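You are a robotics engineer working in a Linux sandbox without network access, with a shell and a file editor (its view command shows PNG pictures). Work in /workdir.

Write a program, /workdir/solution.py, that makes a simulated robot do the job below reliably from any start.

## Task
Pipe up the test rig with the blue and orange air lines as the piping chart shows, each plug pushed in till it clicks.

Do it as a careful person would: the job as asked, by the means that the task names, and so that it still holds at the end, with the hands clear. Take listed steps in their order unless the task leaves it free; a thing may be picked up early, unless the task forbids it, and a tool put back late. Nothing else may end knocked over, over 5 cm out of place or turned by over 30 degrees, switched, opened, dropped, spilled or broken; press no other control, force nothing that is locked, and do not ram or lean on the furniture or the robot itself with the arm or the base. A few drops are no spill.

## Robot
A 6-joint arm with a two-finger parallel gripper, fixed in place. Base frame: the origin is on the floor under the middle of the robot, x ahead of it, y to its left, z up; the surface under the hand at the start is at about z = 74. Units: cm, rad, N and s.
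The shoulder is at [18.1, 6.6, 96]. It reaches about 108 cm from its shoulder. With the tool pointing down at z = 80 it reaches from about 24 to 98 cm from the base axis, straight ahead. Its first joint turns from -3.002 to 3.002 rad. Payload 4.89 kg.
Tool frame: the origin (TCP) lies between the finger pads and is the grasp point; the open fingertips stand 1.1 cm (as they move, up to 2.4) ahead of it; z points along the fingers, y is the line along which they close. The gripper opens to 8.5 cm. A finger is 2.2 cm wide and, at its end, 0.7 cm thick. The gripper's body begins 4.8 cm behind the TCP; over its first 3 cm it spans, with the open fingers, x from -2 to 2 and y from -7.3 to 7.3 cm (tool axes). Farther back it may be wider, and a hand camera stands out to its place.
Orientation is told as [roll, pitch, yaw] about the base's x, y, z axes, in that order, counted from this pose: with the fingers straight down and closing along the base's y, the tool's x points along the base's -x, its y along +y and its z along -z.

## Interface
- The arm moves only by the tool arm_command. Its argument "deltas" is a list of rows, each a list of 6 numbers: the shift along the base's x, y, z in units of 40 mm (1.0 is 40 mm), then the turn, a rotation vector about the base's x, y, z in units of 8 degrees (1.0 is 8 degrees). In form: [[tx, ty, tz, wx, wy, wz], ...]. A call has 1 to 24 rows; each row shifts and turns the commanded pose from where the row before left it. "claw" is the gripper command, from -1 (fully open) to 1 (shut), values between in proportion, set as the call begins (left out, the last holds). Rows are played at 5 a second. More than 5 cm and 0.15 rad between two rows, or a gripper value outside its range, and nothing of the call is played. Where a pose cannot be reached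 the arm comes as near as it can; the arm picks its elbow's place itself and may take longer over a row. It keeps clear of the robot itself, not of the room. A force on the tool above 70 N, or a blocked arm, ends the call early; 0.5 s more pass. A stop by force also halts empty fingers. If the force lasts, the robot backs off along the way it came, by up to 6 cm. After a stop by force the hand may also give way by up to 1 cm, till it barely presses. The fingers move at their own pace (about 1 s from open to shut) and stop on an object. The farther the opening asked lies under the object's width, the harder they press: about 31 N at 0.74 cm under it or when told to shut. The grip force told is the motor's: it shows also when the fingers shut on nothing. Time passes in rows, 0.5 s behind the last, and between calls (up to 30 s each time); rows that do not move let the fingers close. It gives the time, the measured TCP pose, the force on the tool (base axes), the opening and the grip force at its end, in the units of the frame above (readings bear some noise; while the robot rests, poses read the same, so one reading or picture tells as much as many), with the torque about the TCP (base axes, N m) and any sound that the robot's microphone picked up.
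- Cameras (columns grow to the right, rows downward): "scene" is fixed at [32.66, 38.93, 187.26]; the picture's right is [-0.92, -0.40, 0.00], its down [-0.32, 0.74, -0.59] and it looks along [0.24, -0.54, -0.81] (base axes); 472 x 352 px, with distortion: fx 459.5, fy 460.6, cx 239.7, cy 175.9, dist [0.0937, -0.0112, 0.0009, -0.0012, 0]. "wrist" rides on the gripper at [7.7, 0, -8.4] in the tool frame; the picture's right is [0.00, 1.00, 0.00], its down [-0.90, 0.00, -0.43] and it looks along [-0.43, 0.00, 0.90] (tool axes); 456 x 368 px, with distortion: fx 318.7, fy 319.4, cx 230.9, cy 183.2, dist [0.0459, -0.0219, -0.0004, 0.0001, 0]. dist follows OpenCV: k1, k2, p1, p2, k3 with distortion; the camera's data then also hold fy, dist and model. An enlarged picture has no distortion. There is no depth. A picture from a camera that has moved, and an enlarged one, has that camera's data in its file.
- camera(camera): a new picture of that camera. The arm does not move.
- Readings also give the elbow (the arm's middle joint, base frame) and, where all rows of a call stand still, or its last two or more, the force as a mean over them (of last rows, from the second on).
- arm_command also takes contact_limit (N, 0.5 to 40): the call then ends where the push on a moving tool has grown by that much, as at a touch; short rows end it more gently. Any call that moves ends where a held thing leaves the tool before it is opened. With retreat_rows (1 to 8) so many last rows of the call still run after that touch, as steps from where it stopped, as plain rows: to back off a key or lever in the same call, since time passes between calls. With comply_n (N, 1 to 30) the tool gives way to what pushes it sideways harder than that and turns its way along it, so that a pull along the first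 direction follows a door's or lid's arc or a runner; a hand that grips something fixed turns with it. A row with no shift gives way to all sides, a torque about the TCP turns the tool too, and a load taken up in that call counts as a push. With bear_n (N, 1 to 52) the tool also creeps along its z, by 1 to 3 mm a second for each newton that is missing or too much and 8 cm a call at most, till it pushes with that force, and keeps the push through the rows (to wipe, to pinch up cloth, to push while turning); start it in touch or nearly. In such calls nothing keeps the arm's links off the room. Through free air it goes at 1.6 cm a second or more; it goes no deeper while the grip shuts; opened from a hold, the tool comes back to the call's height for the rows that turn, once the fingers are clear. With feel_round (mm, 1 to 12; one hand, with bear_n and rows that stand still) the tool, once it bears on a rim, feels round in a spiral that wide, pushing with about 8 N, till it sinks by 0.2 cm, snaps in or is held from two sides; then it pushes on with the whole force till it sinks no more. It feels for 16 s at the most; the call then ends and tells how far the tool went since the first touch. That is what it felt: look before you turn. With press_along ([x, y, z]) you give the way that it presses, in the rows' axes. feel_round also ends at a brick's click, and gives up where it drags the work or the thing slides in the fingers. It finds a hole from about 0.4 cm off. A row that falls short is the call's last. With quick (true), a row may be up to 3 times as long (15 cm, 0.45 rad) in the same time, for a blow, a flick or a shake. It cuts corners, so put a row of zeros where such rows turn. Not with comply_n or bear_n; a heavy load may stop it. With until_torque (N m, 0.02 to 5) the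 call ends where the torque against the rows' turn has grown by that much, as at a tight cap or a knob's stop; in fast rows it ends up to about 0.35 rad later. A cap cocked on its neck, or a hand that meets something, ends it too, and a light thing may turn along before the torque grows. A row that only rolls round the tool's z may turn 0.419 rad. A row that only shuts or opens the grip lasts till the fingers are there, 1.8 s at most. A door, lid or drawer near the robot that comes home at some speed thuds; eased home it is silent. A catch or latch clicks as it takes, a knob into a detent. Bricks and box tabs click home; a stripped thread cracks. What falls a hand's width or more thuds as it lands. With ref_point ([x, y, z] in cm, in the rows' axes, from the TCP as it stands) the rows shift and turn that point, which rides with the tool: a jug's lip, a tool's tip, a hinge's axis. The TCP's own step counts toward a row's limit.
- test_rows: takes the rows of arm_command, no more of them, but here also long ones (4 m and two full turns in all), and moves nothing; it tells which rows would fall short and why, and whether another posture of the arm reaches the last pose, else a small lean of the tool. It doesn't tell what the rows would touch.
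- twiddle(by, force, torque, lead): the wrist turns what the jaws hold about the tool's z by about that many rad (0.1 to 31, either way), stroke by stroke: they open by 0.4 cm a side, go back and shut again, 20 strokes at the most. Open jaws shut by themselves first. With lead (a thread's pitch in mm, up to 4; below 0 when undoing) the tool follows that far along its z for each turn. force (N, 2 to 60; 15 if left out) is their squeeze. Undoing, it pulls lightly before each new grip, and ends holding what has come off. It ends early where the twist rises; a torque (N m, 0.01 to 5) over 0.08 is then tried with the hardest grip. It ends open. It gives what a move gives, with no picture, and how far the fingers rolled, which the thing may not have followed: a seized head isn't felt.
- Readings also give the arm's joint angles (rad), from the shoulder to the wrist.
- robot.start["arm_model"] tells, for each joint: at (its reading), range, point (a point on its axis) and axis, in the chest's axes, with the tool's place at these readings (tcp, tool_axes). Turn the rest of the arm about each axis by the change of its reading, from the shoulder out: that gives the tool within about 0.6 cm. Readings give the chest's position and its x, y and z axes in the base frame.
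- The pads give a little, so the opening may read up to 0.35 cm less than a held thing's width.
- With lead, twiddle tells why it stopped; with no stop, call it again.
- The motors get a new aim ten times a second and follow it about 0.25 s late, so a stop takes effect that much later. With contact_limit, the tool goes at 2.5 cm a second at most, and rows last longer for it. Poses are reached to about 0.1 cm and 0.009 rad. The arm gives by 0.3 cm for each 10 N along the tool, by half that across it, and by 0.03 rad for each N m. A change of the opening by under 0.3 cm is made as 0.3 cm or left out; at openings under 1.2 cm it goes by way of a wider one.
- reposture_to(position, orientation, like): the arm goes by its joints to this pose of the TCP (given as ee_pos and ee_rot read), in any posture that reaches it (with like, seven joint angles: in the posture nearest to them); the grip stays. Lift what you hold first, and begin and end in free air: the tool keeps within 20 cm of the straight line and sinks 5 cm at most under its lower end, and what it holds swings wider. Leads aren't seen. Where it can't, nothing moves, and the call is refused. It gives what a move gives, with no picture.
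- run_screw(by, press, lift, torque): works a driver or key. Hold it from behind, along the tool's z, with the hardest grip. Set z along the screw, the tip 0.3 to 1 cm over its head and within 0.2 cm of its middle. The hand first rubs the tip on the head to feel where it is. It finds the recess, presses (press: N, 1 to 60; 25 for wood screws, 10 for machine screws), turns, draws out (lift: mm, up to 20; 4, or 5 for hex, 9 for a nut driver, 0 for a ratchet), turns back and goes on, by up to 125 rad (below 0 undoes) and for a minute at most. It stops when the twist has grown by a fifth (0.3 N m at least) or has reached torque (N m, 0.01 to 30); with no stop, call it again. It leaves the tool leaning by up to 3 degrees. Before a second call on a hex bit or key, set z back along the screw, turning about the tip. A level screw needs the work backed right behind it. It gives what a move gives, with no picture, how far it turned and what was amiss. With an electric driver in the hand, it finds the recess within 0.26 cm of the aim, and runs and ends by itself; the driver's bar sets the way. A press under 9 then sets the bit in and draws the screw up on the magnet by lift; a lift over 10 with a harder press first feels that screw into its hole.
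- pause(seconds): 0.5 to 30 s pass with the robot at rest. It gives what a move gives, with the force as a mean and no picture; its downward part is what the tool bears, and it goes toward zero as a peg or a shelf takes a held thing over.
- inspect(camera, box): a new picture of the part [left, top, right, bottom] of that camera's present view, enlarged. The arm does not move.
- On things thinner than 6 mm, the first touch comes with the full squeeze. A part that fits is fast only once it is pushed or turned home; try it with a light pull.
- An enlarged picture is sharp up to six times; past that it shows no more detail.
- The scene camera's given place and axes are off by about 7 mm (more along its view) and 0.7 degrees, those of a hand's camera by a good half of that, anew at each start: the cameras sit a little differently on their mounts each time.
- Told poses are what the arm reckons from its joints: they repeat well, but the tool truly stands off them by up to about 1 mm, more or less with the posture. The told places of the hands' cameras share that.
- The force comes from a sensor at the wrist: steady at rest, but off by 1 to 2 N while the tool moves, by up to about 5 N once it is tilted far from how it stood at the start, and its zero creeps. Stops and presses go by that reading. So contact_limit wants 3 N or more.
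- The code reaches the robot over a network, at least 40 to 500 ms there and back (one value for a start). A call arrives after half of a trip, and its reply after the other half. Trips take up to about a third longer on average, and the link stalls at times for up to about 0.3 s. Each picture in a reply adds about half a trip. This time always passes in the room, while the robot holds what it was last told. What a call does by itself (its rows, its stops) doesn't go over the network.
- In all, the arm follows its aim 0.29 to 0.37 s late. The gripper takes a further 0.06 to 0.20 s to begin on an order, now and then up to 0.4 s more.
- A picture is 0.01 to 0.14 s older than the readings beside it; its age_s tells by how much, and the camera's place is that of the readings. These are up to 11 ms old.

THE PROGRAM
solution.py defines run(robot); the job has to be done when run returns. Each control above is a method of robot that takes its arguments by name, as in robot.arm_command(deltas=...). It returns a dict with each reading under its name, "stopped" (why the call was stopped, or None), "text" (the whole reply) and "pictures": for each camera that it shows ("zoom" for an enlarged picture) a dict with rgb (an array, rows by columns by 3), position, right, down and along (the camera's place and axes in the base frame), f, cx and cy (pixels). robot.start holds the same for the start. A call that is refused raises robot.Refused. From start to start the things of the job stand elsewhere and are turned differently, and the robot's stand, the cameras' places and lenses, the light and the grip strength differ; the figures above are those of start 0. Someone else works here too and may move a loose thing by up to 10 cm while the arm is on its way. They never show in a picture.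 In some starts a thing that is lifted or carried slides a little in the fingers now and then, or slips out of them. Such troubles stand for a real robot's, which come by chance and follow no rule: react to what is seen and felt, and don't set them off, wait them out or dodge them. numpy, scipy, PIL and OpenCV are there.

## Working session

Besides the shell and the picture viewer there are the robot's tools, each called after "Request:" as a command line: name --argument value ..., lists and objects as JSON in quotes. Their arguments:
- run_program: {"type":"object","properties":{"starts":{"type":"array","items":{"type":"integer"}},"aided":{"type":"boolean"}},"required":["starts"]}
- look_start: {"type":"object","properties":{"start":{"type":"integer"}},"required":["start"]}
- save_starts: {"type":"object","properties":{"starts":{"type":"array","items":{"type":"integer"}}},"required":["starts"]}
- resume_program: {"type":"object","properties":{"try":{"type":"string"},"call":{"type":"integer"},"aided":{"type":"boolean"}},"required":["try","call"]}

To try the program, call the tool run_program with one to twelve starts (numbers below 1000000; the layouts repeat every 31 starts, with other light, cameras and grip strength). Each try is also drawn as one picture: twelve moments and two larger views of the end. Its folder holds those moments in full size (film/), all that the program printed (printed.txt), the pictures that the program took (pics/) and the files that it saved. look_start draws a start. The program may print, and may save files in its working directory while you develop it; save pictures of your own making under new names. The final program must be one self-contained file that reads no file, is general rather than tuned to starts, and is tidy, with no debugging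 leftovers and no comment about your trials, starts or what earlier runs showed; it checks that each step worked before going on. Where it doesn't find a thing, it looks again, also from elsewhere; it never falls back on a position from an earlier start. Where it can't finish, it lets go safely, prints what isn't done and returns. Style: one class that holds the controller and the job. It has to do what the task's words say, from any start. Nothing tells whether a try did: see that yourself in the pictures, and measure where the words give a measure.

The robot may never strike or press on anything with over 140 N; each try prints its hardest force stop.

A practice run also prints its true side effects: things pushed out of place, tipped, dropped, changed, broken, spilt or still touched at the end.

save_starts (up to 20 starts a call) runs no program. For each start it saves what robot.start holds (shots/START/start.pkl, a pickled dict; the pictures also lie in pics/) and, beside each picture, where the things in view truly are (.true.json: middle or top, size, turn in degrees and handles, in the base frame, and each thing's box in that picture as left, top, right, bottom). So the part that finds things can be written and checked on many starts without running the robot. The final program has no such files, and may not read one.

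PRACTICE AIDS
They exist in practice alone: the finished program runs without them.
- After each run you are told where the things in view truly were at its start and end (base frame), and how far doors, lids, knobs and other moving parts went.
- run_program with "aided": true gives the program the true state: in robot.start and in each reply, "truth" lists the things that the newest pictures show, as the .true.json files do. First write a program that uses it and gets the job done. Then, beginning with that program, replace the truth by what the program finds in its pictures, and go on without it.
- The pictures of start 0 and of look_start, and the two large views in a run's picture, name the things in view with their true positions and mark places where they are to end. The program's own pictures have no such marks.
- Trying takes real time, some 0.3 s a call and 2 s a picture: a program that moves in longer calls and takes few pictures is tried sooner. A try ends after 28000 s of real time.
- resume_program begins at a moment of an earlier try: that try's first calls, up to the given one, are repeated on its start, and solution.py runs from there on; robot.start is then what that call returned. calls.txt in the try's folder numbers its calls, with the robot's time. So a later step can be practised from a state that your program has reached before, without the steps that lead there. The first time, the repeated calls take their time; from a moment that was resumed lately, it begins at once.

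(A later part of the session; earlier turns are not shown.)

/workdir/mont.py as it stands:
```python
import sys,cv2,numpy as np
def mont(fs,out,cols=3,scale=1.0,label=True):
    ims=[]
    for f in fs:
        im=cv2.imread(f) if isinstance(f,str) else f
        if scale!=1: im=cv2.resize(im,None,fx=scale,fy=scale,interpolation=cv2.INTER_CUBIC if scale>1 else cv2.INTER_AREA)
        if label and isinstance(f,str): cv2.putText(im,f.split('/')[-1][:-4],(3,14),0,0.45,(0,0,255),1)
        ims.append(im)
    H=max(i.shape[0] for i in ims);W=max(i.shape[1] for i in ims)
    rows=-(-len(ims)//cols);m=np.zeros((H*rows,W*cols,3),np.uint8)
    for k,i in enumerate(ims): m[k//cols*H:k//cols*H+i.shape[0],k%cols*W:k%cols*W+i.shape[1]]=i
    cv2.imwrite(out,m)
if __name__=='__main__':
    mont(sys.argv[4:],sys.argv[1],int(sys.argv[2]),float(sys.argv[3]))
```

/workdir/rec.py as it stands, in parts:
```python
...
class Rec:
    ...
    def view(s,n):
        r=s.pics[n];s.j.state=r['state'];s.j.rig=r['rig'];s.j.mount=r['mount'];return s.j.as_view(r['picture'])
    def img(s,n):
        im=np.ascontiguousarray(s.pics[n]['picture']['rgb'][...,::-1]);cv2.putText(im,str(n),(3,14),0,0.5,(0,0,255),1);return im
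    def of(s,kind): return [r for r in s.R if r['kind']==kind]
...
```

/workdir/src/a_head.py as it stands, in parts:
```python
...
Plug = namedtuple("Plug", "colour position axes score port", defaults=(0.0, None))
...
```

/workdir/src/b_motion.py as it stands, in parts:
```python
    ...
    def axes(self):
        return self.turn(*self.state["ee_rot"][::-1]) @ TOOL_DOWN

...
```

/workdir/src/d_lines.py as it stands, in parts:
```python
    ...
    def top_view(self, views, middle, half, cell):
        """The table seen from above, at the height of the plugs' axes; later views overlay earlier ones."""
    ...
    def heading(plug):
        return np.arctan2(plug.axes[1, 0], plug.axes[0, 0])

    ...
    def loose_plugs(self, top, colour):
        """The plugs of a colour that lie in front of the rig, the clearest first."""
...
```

```bash
cd /workdir; grep -n -A28 "^survey\[344-348\]" runs/013_start0/log.txt | cut -c1-210; echo; grep -A22 "^survey\[270-274\]" runs/013_start9/log.txt | cut -c1-210
```

```text
434:survey[344-348] () -> None
435-   lines [['p0', 'p4'], ['p6', 'p11'], ['B-9,-1', 'B-11,-7'], ['p1', 'p5'], ['p3', 'p9'], ['p7', 'p10']]
436-      .349 t759.1 [ 19.06  -6.56 -40.78] [63.58, -39.19, 86.75] [0.002, 0.0, -0.316] [0.05, -0.28, -0.76] 8.52  
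437-  examine[348-350] (<B [ 64.26 -39.42  74.7 ] rpy(0.000 0.000 -0.314) s0.55>) -> (<B [ 64.17 -39.36  74.66] rpy(-0.001 0.002 -0.389) s0.81>, .)
438-  obstruction[350-350] (., <B [ 64.17 -39.36  74.66] rpy(-0.001 0.002 -0.389) s0.81>) -> 1.98
439-    free_place[350-350] (<B [ 64.17 -39.36  74.66] rpy(-0.001 0.002 -0.389) s0.81>, 8) -> <B [ 60.17 -47.36  74.7 ] rpy(0.000 0.000 -0.389) s0.81>
440-      .351 t762.1 [-2.46  1.08 -4.07] [61.11, -38.12, 82.74] [0.004, 0.0, -0.384] [0.2, 0.6, -0.1] 1.24  
441-      .352 t766.0 [ 0.01  0.01 -6.06] [61.1, -38.12, 76.62] [-0.004, 0.005, -0.393] [-0.09, 0.18, -0.54] 1.24  
442-      .353 t767.9 [0. 0. 0.] [61.09, -38.11, 76.63] [-0.009, 0.0, -0.393] [-0.27, 0.0, -0.33] 0.68  
443-    grip_at[350-353] ([ 61.12 -38.11  76.68], [[-0.93  0.38  0.  ] [ 0.38  0.93  0.  ] [ 0.    0.   -1.  ], 1.25) -> True
444-      .354 t770.6 [-4.16  1.71  0.71] [58.15, -37.04, 77.31] [-0.009, -0.014, -0.389] [4.1, -1.8, -0.1] 0.68 stopped in row 10: the force on the tool changed by as much as was asked; the commanded pose now 
445-      .355 t772.4 [0.   0.   2.37] [58.18, -36.97, 79.52] [-0.009, -0.005, -0.387] [2.6, -0.6, -1.2] 0.68  
446-      .356 t774.6 [-1.11 -9.15  0.  ] [57.99, -38.94, 79.44] [0.002, 0.0, -0.391] [5.4, -0.9, -0.9] 0.68 stopped in row 7: the force on the tool changed by as much as was asked; the commanded pose now lies 
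447-      .357 t776.9 [ 0.    0.   -2.59] [58.12, -38.94, 77.07] [0.002, -0.004, -0.389] [8.0, 0.9, 1.8] 0.68  
448-      .358 t780.2 [0. 0. 0.] [58.42, -38.92, 77.28] [0.005, -0.007, -0.389] [2.38, 2.19, 0.05] 1.72  
449-      .359 t782.5 [-0.06 -0.01  7.  ] [58.07, -38.93, 83.76] [0.005, -0.005, -0.388] [11.0, -0.3, -3.3] 1.6  
450-    put_down[355-359] (<B [-3.33  0.04  1.97] rpy(0.008 0.002 0.004) s0.81>, <B [ 60.17 -47.36  74.7 ] rpy(0.000 0.000 -0.389) s0.81>, 1.65) -> None
451-  drag_clear[350-359] (<B [ 64.17 -39.36  74.66] rpy(-0.001 0.002 -0.389) s0.81>, ., 8) -> True
452-connect[348-359] (<B [ 64.26 -39.42  74.7 ] rpy(0.000 0.000 -0.314) s0.55>, 8) -> None
453-      .360 t784.9 [-13.61   6.26  43.84] [58.65, -37.91, 88.62] [0.023, -0.072, -0.31] [28.4, -5.0, -17.9] 3.6 stopped in row 4: the force on the tool passed its limit at 82 N (the readings are from after t
454-      .364 t790.1 [-18.18  -6.77  42.98] [39.87, -44.72, 132.19] [-0.01, 0.028, -0.011] [-0.48, 1.28, 0.79] 8.52  
455-survey[359-367] () -> None
456-   lines [['p0', 'p4'], ['p6', 'p11'], ['B-9,-1', 'B-13,-8'], ['p1', 'p5'], ['p3', 'O-3,-16'], ['p7', 'p10']]
457-      .368 t797.4 [ 31.75  -2.98 -45.44] [71.68, -47.75, 86.71] [-0.004, 0.0, -0.623] [0.63, -0.22, -0.4] 8.52  
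458-  examine[367-369] (<O [ 72.26 -48.17  74.7 ] rpy(0.000 0.000 -0.628) s0.91>) -> (None, .)
459-connect[367-369] (<O [ 72.26 -48.17  74.7 ] rpy(0.000 0.000 -0.628) s0.91>, 9) -> None
460-      .370 t801.2 [-27.22  15.08  40.89] [44.55, -32.62, 127.68] [0.002, 0.002, -0.002] [-0.77, 0.66, -0.3] 8.52  
461-      .374 t806.6 [ -4.08 -12.06   3.92] [40.48, -44.73, 131.57] [0.002, 0.0, -0.002] [-0.99, -0.15, -0.18] 8.52  
462-survey[369-377] () -> None

survey[270-274] () -> None
   lines [['p0', 'p4'], ['p11', 'B-13,-20'], ['B-4,0', 'B-4,-5'], ['p1', 'p5'], ['p3', 'p9'], ['p7', 'p10']]
      .275 t610.3 [ 25.5   -5.35 -40.87] [80.02, -38.12, 86.69] [0.004, 0.003, -0.103] [0.53, -0.4, 0.35] 8.53  
  examine[274-276] (<B [ 80.75 -38.14  74.7 ] rpy(0.000 0.000 -0.105) s0.64>) -> (<B [ 80.63 -38.14  74.58] rpy(0.013 0.005 -0.030) s1.00>, .)
  obstruction[276-276] (., <B [ 80.63 -38.14  74.58] rpy(0.013 0.005 -0.030) s1.00>) -> 0.59
    free_place[276-276] (<B [ 80.63 -38.14  74.58] rpy(0.013 0.005 -0.030) s1.00>, 8) -> <B [ 74.63 -37.14  74.7 ] rpy(0.000 0.000 -0.030) s1.00>
      .277 t613.7 [-4.19  0.13 -4.12] [75.81, -38.03, 82.54] [0.002, 0.0, -0.031] [0.5, 0.3, -0.2] 1.25  
      .278 t617.6 [ 0.02  0.04 -5.97] [75.83, -38.0, 76.57] [0.002, 0.0, -0.031] [0.13, 0.04, 0.85] 1.25  
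      .279 t619.5 [0. 0. 0.] [75.83, -38.0, 76.57] [-0.007, -0.004, -0.031] [-0.11, -0.03, 0.7] 0.32  
    grip_at[276-279] ([ 75.83 -37.99  76.57], [[-1.    0.03  0.  ] [ 0.03  1.    0.  ] [ 0.    0.   -1.  ], 1.25) -> True
      .280 t622.5 [-4.5   0.14  0.72] [71.29, -37.87, 77.31] [-0.007, -0.004, -0.031] [0.2, 0.9, 0.4] 0.32  
      .281 t624.5 [0.   0.   2.26] [71.32, -37.86, 79.49] [-0.007, -0.004, -0.031] [0.4, -0.5, -0.8] 0.32  
      .282 t626.3 [-1.49  0.85  0.  ] [69.86, -37.09, 79.54] [0.002, 0.0, -0.031] [-0.2, 0.3, 0.0] 0.32  
      .283 t628.6 [-0.03  0.08 -2.69] [69.79, -37.06, 76.83] [0.005, -0.007, -0.032] [0.2, -0.7, 0.5] 0.32  
      .284 t630.7 [0. 0. 0.] [69.79, -37.06, 76.83] [0.005, -0.007, -0.032] [0.22, -0.5, 0.86] 1.6  
      .285 t632.5 [-0.05 -0.03  7.  ] [69.79, -37.07, 83.84] [0.005, -0.009, -0.032] [1.0, 0.3, -0.1] 1.6  
    put_down[281-285] (<B [-4.8   0.02  2.01] rpy(0.020 0.009 0.001) s1.00>, <B [ 74.63 -37.14  74.7 ] rpy(0.000 0.000 -0.030) s1.00>, 1.65) -> None
  drag_clear[276-285] (<B [ 80.63 -38.14  74.58] rpy(0.013 0.005 -0.030) s1.00>, ., 8) -> True
connect[274-285] (<B [ 80.75 -38.14  74.7 ] rpy(0.000 0.000 -0.105) s0.64>, 8) -> None
      .286 t635.0 [-15.34   4.32  43.76] [69.14, -35.55, 90.5] [0.051, -0.075, 0.047] [26.3, -4.0, -20.6] 5.36 stopped in row 4: the force on the tool passed its limit at 92 N (the readings are from after the s
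      .290 t641.3 [-18.7  -9.2  41.1] [49.96, -44.89, 132.27] [-0.025, 0.024, -0.035] [-0.77, 0.59, 1.56] 8.53  
survey[285-293] () -> None
   lines [['p0', 'p4'], ['p11', 'B-13,-20'], ['B-4,0', 'B-10,-5'], ['p1', 'p5'], ['p3', 'O-6,-13'], ['p7', 'p10']]
```

```bash
cd /workdir; python3 - <<'E'
from rec import *
a=Rec('013_start0');b=Rec('013_start9')
mont([a.img(n) for n in(347,350,362,369,107,122)]+[b.img(n) for n in(273,276,112)],'v/a.png',3)
E
```

```text
(no output)
```

View /workdir/v/a.png

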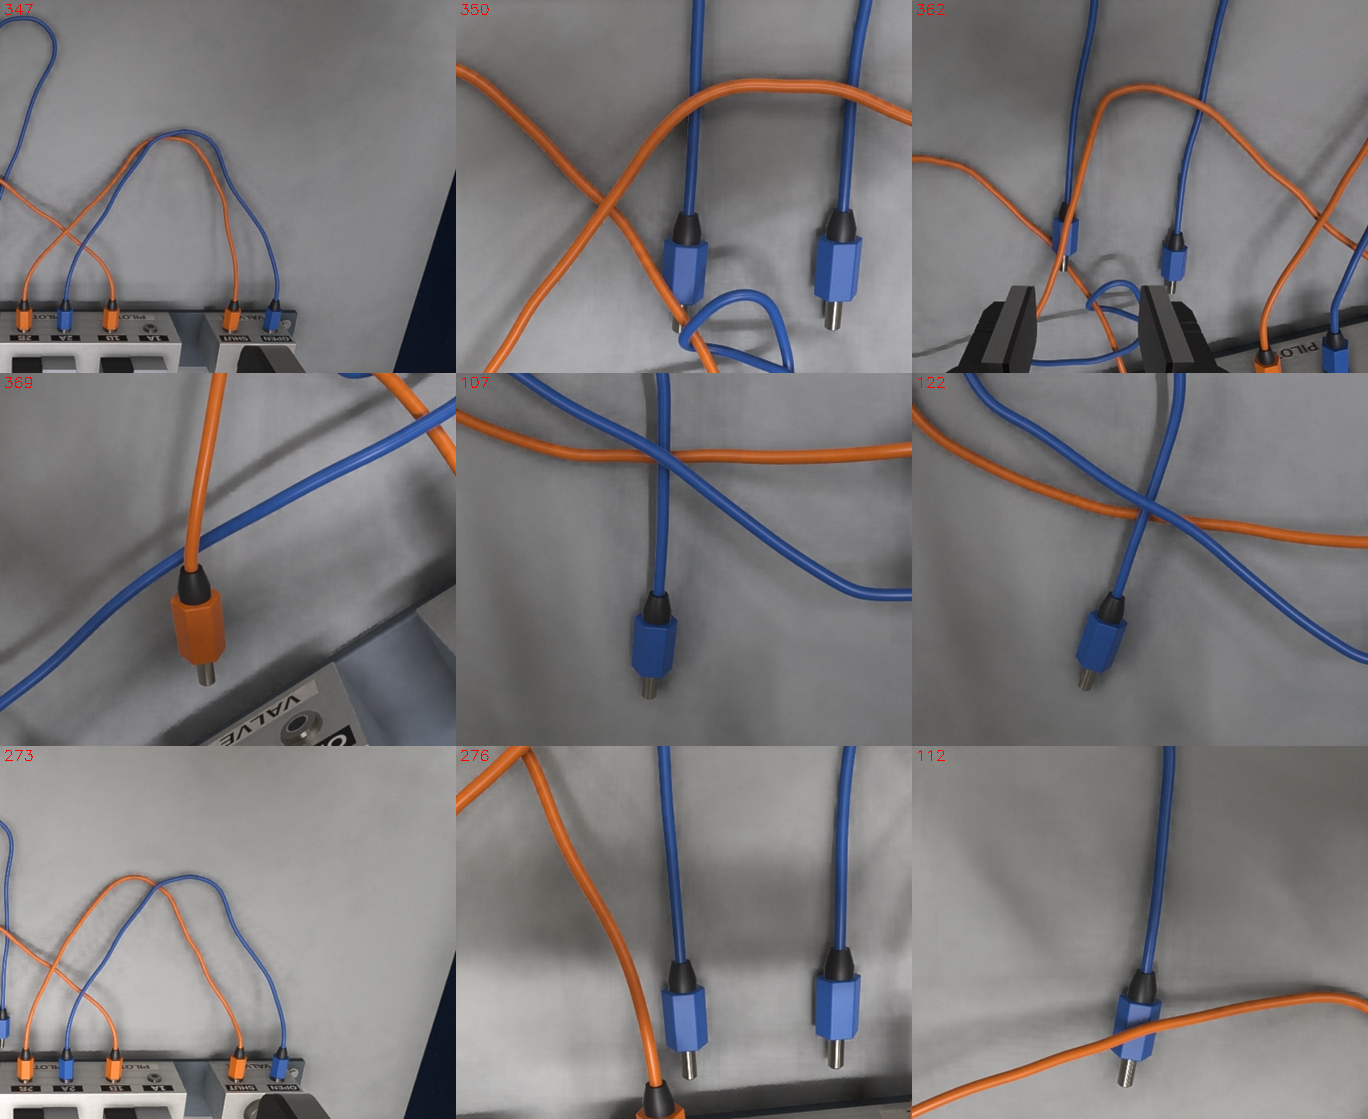

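```bash
cd /workdir; ls runs/013_start9/film; python3 - <<'E'
from rec import *
a=Rec('013_start0');b=Rec('013_start9')
mont([b.img(n) for n in(272,287,288,289,291)]+[a.img(363)],'v/a.png',3)
E
```

```text
00_0s.png
01_37s.png
02_65s.png
03_107s.png
04_155s.png
05_199s.png
06_291s.png
07_365s.png
08_508s.png
09_700s.png
10_782s.png
11_901s.png
```

View /workdir/v/a.png

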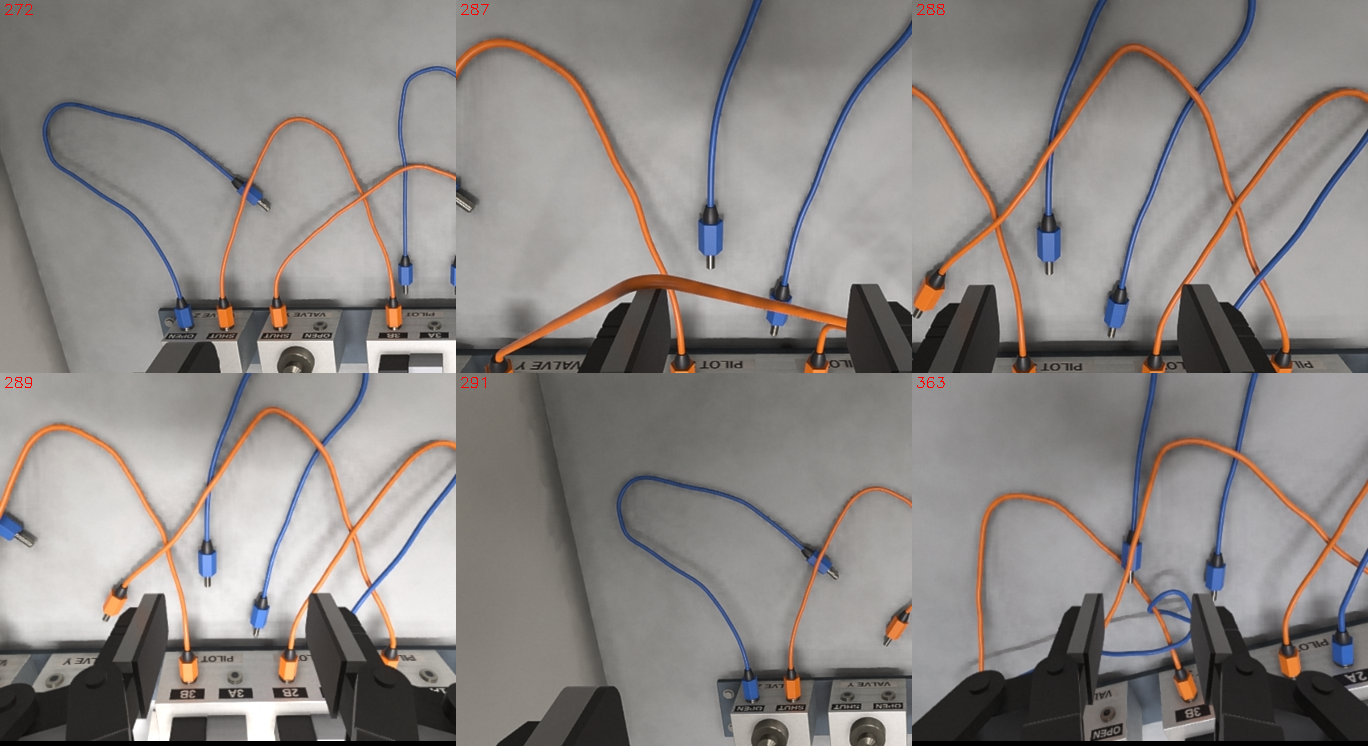

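```bash
cd /workdir; cat > t8.py <<'E'
from rec import *
ims=[]
for run,n in(('013_start9',112),('013_start0',369),('013_start0',419),('013_start6',244),('013_start6',259),('013_start6',274)):
    r=Rec(run);j=r.j
    e=[e for e in r.of('examine') if e['n']==n][0]
    v=r.view(n);p=Plug(*e['args'][0])
    top=j.top_view([v],p.position-3*p.axes[:,0],np.array([8.,8.]),0.06)
    print(n,p.position,round(j.heading(p),2),[(q.position,round(j.heading(q),2),round(q.score,2)) for q in j.loose_plugs(top,p.colour)])
    ims.append(r.img(n))
mont(ims[2:]+[r.img(k) for k in(282,293,304,410)],'v/a.png',4,0.8)
E
python3 t8.py; grep -A36 "^survey\[268-272\]" runs/013_start6/log.txt | cut -c1-170 | tail -29
```

```text
112 [ 71.12  -53.387  74.7  ] 0.94 []
369 [ 72.263 -48.169  74.7  ] -0.63 [(array([ 71.316, -48.645,  74.7  ]), np.float64(-0.42), np.float64(0.96))]
419 [ 61.638 -40.169  74.7  ] -0.42 [(array([ 65.778, -34.108,  74.7  ]), np.float64(-0.21), np.float64(0.97))]
244 [ 67.738 -44.626  74.7  ] 0.31 [(array([ 65.405, -39.873,  74.7  ]), np.float64(0.52), np.float64(0.98)), (array([ 67.565, -44.313,  74.7  ]), np.float64(0.42), np.float64(0.93)), (array([ 63.965, -46.353,  74.7  ]), np.float64(-2.72), np.float64(0.27))]
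259 [ 58.738 -48.001  74.7  ] 1.05 [(array([ 58.478, -47.799,  74.7  ]), np.float64(1.15), np.float64(0.84)), (array([ 57.038, -50.679,  74.7  ]), np.float64(-2.09), np.float64(0.28))]
274 [ 60.613 -50.626  74.7  ] 1.05 [(array([ 60.593, -50.064,  74.7  ]), np.float64(1.15), np.float64(0.89))]
    grip_at[274-277] ([ 60.18 -50.73  76.71], [[-0.47 -0.89  0.  ] [-0.89  0.47  0.  ] [ 0.    0.   -1.  ], 2.80) -> True
  pick_up[274-277] (<O [ 60.44 -50.25  74.89] rpy(0.334 0.001 1.087) s0.87>, 0.00) -> <O [-0.59 -0.05  1.94] rpy(0.336 -0.006 0.001) s0.87>
      .278 t581.5 [0.   0.   6.31] [60.11, -50.75, 83.01] [-0.003, 0.007, 1.086] [-0.5, -0.3, -1.6] 1.4  
      .279 t586.8 [ 9.57 -5.28  0.13] [69.88, -56.01, 83.21] [0.007, 0.004, 0.005] [-0.7, -0.2, -1.2] 1.4  
      .280 t589.6 [ 0.4  -0.02 -3.07] [70.22, -56.01, 80.19] [-0.003, 0.007, -0.002] [-0.19, -0.17, -0.94] 1.4  
    measure_held[281-281] (., <O [-0.59 -0.05  1.94] rpy(0.336 -0.006 0.001) s0.87>) -> <O [-0.58  0.06  1.9 ] rpy(0.497 0.007 -0.000) s1.00>
    measure_port[281-281] (., 9) -> [ -0.3  -18.43   4.18]
      .282 t591.9 [ 1.09 -0.11 -0.11] [71.33, -56.14, 80.09] [-0.003, -0.011, -0.002] [-0.49, -0.19, -0.79] 1.4  
      .283 t594.4 [ 0.77 -0.    0.  ] [71.99, -56.12, 80.02] [-0.003, -0.009, -0.002] [-2.81, 0.01, -1.52] 1.4  
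      .284 t596.6 [ 0.59 -0.    0.  ] [72.5, -56.12, 80.01] [0.0, -0.002, 0.0] [-4.84, 0.91, -3.51] 1.4  
      .285 t598.9 [ 0.52 -0.    0.  ] [72.71, -56.14, 79.99] [0.002, 0.005, 0.0] [-16.06, 2.83, -1.18] 1.4  
      .286 t600.7 [ 0.18 -0.    0.  ] [72.75, -56.15, 80.01] [0.002, 0.007, -0.002] [-19.76, 2.68, -0.97] 1.4  
      .287 t602.6 [ 0.16 -0.    0.  ] [72.77, -56.15, 80.01] [0.003, 0.01, 0.0] [-25.26, 4.83, -0.06] 1.4  
      .288 t604.2 [ 0.1 -0.   0. ] [72.78, -56.15, 80.01] [0.003, 0.012, -0.002] [-27.57, 4.38, 0.02] 1.4  
      .289 t606.3 [-0.9  0.   0. ] [72.76, -56.14, 79.98] [-0.002, -0.005, -0.002] [-1.3, -0.2, -3.7] 1.4  
    push_in[281-289] (<O [-0.58  0.06  1.9 ] rpy(0.497 0.007 -0.000) s1.00>, [ -0.3  -18.43   4.18], 0.00) -> False
      .290 t608.7 [-2.49  0.    0.  ] [70.26, -56.2, 80.09] [-0.002, -0.007, -0.002] [0.0, 0.2, -0.9] 1.4  
      .291 t610.4 [0.   0.06 0.01] [70.22, -56.1, 80.1] [-0.002, -0.007, -0.002] [-0.02, -0.12, -1.08] 1.4  
    measure_held[292-292] (., <O [-0.58  0.06  1.9 ] rpy(0.497 0.007 -0.000) s1.00>) -> <O [-0.58  0.09  1.95] rpy(0.514 0.012 0.001) s1.00>
    measure_port[292-292] (., 9) -> [ -0.3  -18.41   4.16]
      .293 t612.7 [ 1.08 -0.03  0.18] [71.32, -56.07, 80.27] [0.003, -0.014, -0.002] [-0.41, -0.29, -0.88] 1.4  
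      .294 t614.1 [-0.02 -0.06  0.01] [71.28, -56.2, 80.3] [-0.002, -0.007, 0.007] [-0.7, -0.14, -1.1] 1.4  
      .295 t615.6 [ 0.02  0.07 -0.02] [71.31, -56.07, 80.32] [0.004, -0.014, -0.002] [-0.61, -0.49, -0.8] 1.4  
      .296 t618.0 [ 0.79 -0.    0.  ] [71.85, -56.15, 80.22] [0.005, -0.011, -0.002] [-7.31, 0.83, 0.64] 1.4  
      .297 t620.1 [ 0.44 -0.    0.  ] [71.86, -56.16, 80.24] [0.007, -0.002, 0.0] [-20.62, 3.31, 2.7] 1.4  
      .298 t621.7 [ 0.1 -0.   0. ] [71.87, -56.16, 80.24] [0.007, 0.002, -0.002] [-22.93, 2.71, 2.64] 1.4  
      .299 t623.4 [ 0.1 -0.   0. ] [71.87, -56.17, 80.25] [0.009, 0.005, 0.0] [-27.16, 4.59, 2.8] 1.4  
      .300 t625.4 [-0.89  0.    0.  ] [71.85, -56.14, 80.28] [0.004, -0.016, -0.002] [-1.0, -0.1, -0.9] 1.4  
    push_in[292-300] (<O [-0.58  0.09  1.95] rpy(0.514 0.012 0.001) s1.00>, [ -0.3  -18.41   4.34], 0.00) -> FalseTraceback (most recent call last):
  File "/workdir/t8.py", line 10, in <module>
    mont(ims[2:]+[r.img(k) for k in(282,293,304,410)],'v/a.png',4,0.8)
                  ~~~~~^^^
  File "/workdir/rec.py", line 15, in img
    im=np.ascontiguousarray(s.pics[n]['picture']['rgb'][...,::-1]);cv2.putText(im,str(n),(3,14),0,0.5,(0,0,255),1);return im
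                            ~~~~~~^^^
KeyError: 282
```

View /workdir/v/a.png

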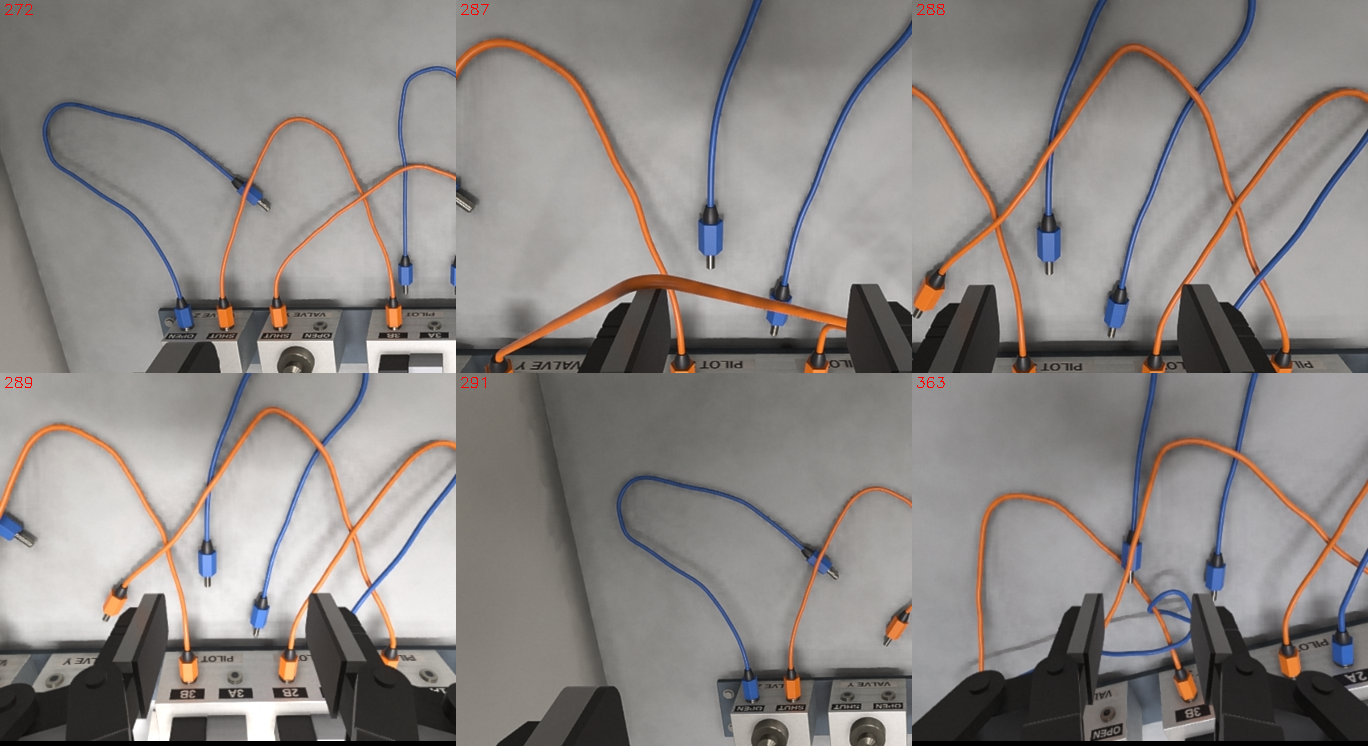

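```bash
cd /workdir && ls && wc -l src/* && cat src/a_head.py src/b_motion.py
```

```text
build.sh
calib.py
cam.py
geo.py
lib0.py
mont.py
pics
rec.py
runs
shots
solution.py
src
start0
summ.py
t1.py
t2.py
t3.py
t4.py
t5.py
t6.py
t7.py
t8.py
v
   81 src/a_head.py
  138 src/b_motion.py
  179 src/c_rig.py
  159 src/d_lines.py
   64 src/e_plug.py
  273 src/f_hand.py
   76 src/g_job.py
   85 src/z_dev.py
    4 src/z_main.py
 1059 total
"""Pipes up the test rig as the piping chart shows.

The hand camera finds the rig by its port labels, reads the wiring from the chart and traces
the air lines. Each plug is then picked up, measured in the fingers and pushed in until it
clicks. Lengths are in cm, angles in rad, forces in N.
"""
from collections import defaultdict, namedtuple
from itertools import combinations, permutations, product
from types import SimpleNamespace

import cv2
import numpy as np
from scipy import ndimage
from scipy.optimize import least_squares
from scipy.spatial.transform import Rotation

TABLE_Z = 74.0
UP = np.array([0.0, 0.0, 1.0])
TOOL_DOWN = np.diag([-1.0, 1.0, -1.0])
CAMERA_IN_TOOL = np.array([7.7, 0.0, -8.4])
FINGERTIP = 2.35
FINGER_HALF_WIDTH = 1.1
FULL_OPENING, PLUG_OPENING, LINE_OPENING = 8.5, 2.8, 1.25
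ARM_STIFFNESS = 30.0
HOVER, SPARE_REACH, MAX_YAW = 10.0, 0.7, 1.7
GUARDED = {"step": 0.5, "contact_limit": 8.0}
# The hand's outline in the tool's frame, from the fingertips up to the camera.
HAND_POINTS = np.array([[x, y, FINGERTIP - back] for back, near, far, half in (
    (0.0, -1.1, 1.1, 2.1), (2.0, -1.1, 1.1, 2.6), (3.8, -1.1, 1.1, 3.0), (4.8, -2.0, 2.0, 3.9),
    (7.1, -2.0, 2.0, 6.0), (10.0, -2.0, 2.0, 7.0), (8.3, 5.0, 10.0, 2.5))
    for x in (near, far) for y in np.linspace(-half, half, 7)])

# The rig's frame: x into the ports, y to the left, origin on the table under the face's middle.
PORT_Y = 28.25 - np.array([0.0, 4.2, 12.5, 16.7, 21.5, 25.7, 30.5, 34.7, 42.5, 46.7, 52.3, 56.5])
PORT_X, PORT_Z, BORE_RADIUS = -0.3, 4.2, 0.31
RIG_HALF_LENGTH, BLOCK_HEIGHT, RIG_HEIGHT, VALVE_X = 34.0, 6.8, 10.0, 1.5
LABEL_Z, LABEL_HALF = 5.9, np.array([1.49, 0.545])

# The plug's frame: x toward the stem's tip, origin in the middle of its length.
PLUG_HALF, BODY_FRONT, BODY_REAR = 2.3, 0.9, -1.3
BODY_FLAT, BODY_CORNER = 0.7, 0.808
STEM_LENGTH = PLUG_HALF - BODY_FRONT
GRIP_STATION = -0.55
PLUG_SHAPES = [np.array([[x, radius * np.cos(angle), radius * np.sin(angle)] for x, radius in rings
                         for angle in np.arange(sides) * 2 * np.pi / sides])
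               for sides, rings in ((6, ((0.9, 0.737), (0.87, 0.794), (-1.29, 0.794), (-1.32, 0.737))),
                                    (20, ((-1.32, 0.52), (-1.6, 0.52), (-2.3, 0.3))),
                                    (20, ((-2.3, 0.18), (-3.2, 0.18))))]
LINE_LENGTH, TRACE_STEP = 42.0, 0.5
BLUE, ORANGE = -1, 1
COLOUR_NAME = {BLUE: "blue", ORANGE: "orange"}

# How far off a plug's pose may be: shifts along its own axes, then turns about them.
DOUBT_ON_TABLE = np.array([1.0, 1.0, 0.1, 0.1, 0.04, 0.3])
DOUBT_IN_HAND = np.array([0.5, 0.1, 0.5, 0.3, 0.3, 0.02])
SEARCH = [(0.0, 0.0), (0.0, 0.18), (0.0, -0.18), (0.17, 0.08), (-0.17, 0.08), (0.17, -0.1), (-0.17, -0.1),
          (0.0, 0.36), (0.0, -0.36)]
PUSH_FORCES = [20.0, 20.0, 21.0, 24.0, 26.0, 28.0, 28.0]
MAX_ROUNDS = 26

Plug = namedtuple("Plug", "colour position axes score port", defaults=(0.0, None))


class PipingJob:
    """The controller and the job."""

    def __init__(self, robot):
        self.robot = robot
        self.state = robot.start
        self.sounds = []
        self.mount = np.zeros(6)
        self.rig = None
        self.wiring = None
        self.table = None
        self.lines = []
        self.memory = []
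        self.occupied = []
        self.clicked = set()
        self.tried = []
        self.attempts = defaultdict(list)

    # ------------------------------------------------------------------ motion

    @staticmethod
    def turn(yaw=0.0, pitch=0.0, roll=0.0):
        return Rotation.from_euler("xyz", [roll, pitch, yaw]).as_matrix()

    @property
    def position(self):
        return np.array(self.state["ee_pos"], float)

    @property
    def axes(self):
        return self.turn(*self.state["ee_rot"][::-1]) @ TOOL_DOWN

    @property
    def force(self):
        return np.array(self.state.get("mean force", self.state["force"]), float)

    def shift(self, by, turn=(0.0, 0.0, 0.0), step=4.0, rest=1, opening=None, **options):
        """Shifts and turns the commanded pose evenly; tells whether nothing stopped it."""
        by, turn = np.asarray(by, float), np.asarray(turn, float)
        count = int(np.ceil(max(np.linalg.norm(by) / step, np.linalg.norm(turn) / 0.13)))
        row = np.r_[by / 4.0, turn / np.radians(8.0)] / max(count, 1)
        rows = [row.tolist()] * count + [[0.0] * 6] * rest
        if opening is not None:
            options["claw"] = float(1.0 - 2.0 * opening / FULL_OPENING)
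        for first in range(0, len(rows), 24):
            self.state = self.robot.arm_command(deltas=rows[first:first + 24], **options)
            self.sounds.append(str(self.state.get("heard") or ""))
            if self.state["stopped"]:
                return False
        return True

    def move(self, position, axes=None, **options):
        turn = np.zeros(3) if axes is None else Rotation.from_matrix(axes @ self.axes.T).as_rotvec()
        return self.shift(position - self.position, turn, **options)

    def set_opening(self, opening):
        self.shift(np.zeros(3), rest=3, opening=opening)

    def spare_reach(self, position, axes):
        """How far the arm is from being stretched out at this pose."""
        model = self.robot.start["arm_model"]
        point, axis = np.array(model["point"]), np.array(model["axis"])
        tool_length = (np.array(model["tcp"]) - point[5]) @ axis[6]
        wrist = np.array(model["tcp"]) - tool_length * axis[6]
        sideways, crank = (wrist - point[0]) @ axis[1], (point[4] - wrist) @ axis[5]
        links = np.linalg.norm(np.cross([point[3] - point[1], point[4] - point[3]], axis[1]), axis=1)
        offset = position - tool_length * axes[:, 2] - point[0] - self.robot.start["chest position"]
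        out = np.sqrt(max(offset[0] ** 2 + offset[1] ** 2 - sideways ** 2, 1.0))
        heading = np.arctan2(offset[1], offset[0]) - np.arctan2(sideways, out)
        lean = np.arctan2(axes[:2, 2] @ [np.cos(heading), np.sin(heading)], -axes[2, 2])
        return links.sum() - np.hypot(out - crank * np.cos(lean), offset[2] - crank * np.sin(lean))

    def view_from(self, place, yaw=0.0, pitch=0.0, roll=0.0):
        """Brings the hand camera to a place, with the fingers wide open."""
        axes = self.turn(yaw, pitch, roll) @ TOOL_DOWN
        self.move(place - axes @ CAMERA_IN_TOOL, axes, step=4.8, rest=2, opening=FULL_OPENING)

    # ------------------------------------------------------------------ pictures

    @staticmethod
    def as_view(picture):
        axes = np.array([picture["right"], picture["down"], picture["along"]], float)
        return SimpleNamespace(
            rgb=np.asarray(picture["rgb"], np.float32),
            position=np.array(picture["position"], float),
            axes=Rotation.from_matrix(axes).as_matrix(),
            focal=np.array([picture["f"], picture.get("fy", picture["f"])], float),
            centre=np.array([picture["cx"], picture["cy"]], float),
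            distortion=np.array(picture.get("dist", np.zeros(5)), float))

    def look(self):
        return self.as_view(self.robot.camera(camera="wrist")["pictures"]["wrist"])

    def enlarge(self, pixels):
        """An enlarged picture of the part of the present view that holds these pixels."""
        size = np.array(self.robot.start["pictures"]["wrist"]["rgb"].shape[1::-1])
        low, high = np.clip(pixels.min(0), 0, size), np.clip(pixels.max(0), 0, size)
        half = size / 2 * np.clip(((high - low) / size).max(), 1 / 6, 1)
        middle = np.clip((low + high) / 2, half, size - half)
        box = np.r_[middle - half, middle + half].round().astype(int).tolist()
        return self.as_view(self.robot.inspect(camera="wrist", box=box)["pictures"]["zoom"])

    def look_at(self, points):
        view = self.as_view(self.robot.start["pictures"]["wrist"])
        view.axes = view.axes @ self.turn(*self.robot.start["ee_rot"][::-1]) @ TOOL_DOWN @ self.axes.T
        view.position = self.position + self.axes @ CAMERA_IN_TOOL
        return self.enlarge(self.project(view, points).reshape(-1, 2))

    def camera_pose(self, view):
        """The camera's place and axes, corrected for how it sits on its mount."""
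        tilt = cv2.Rodrigues(self.mount[3:])[0]
        return view.position + self.mount[:3] @ view.axes, tilt @ view.axes

    def project(self, view, points):
        place, axes = self.camera_pose(view)
        local = (np.asarray(points, float) - place) @ axes.T
        flat = np.clip(local[..., :2] / np.maximum(local[..., 2:], 1e-3), -1.4, 1.4)
        x, y = flat[..., 0], flat[..., 1]
        k1, k2, p1, p2, k3 = view.distortion
        r2 = x * x + y * y
        gain = 1 + r2 * (k1 + r2 * (k2 + r2 * k3))
        bent = np.stack([x * gain + 2 * p1 * x * y + p2 * (r2 + 2 * x * x),
                         y * gain + 2 * p2 * x * y + p1 * (r2 + 2 * y * y)], -1)
        return bent * view.focal + view.centre

    def on_level(self, view, pixels, z):
        """Where the rays of these pixels meet the level z."""
        place, axes = self.camera_pose(view)
        flat = (np.asarray(pixels, float).reshape(-1, 1, 2) - view.centre) / view.focal
        flat = cv2.undistortPoints(flat, np.eye(3), view.distortion).reshape(-1, 2)
        rays = np.c_[flat, np.ones(len(flat))] @ axes
        return place + rays * (z - place[2]) / np.minimum(rays[:, 2:], -1e-3)

    @staticmethod
    def sample(image, pixels, outside=np.nan):
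        """The image's values at pixels (column, row) given in an array of any shape."""
        pixels = np.asarray(pixels, float)
        return ndimage.map_coordinates(image, [pixels[..., 1], pixels[..., 0]], order=1, cval=outside)

    @staticmethod
    def white_balance(rgb):
        """The gains that take the light's own colour out of a picture of mostly grey things."""
        pixels = rgb.reshape(-1, 3)[::7] + 1.0
        pixels = pixels[(pixels.max(1) < 1.45 * pixels.min(1)) & (pixels.min(1) > 35) & (pixels.max(1) < 250)]
        return np.median(pixels.mean(1, keepdims=True) / pixels, axis=0) if len(pixels) else np.ones(3)

    def tint(self, rgb):
        """About 1 on orange, -1 on blue and 0 on grey."""
        balanced = rgb * self.white_balance(rgb)
        red, blue = balanced[..., 0], balanced[..., 2]
        return (red - blue) / (red + blue + 40.0) / 0.42

    @staticmethod
    def grid(first, second):
        return np.stack(np.meshgrid(first, second, indexing="ij"), -1)
```

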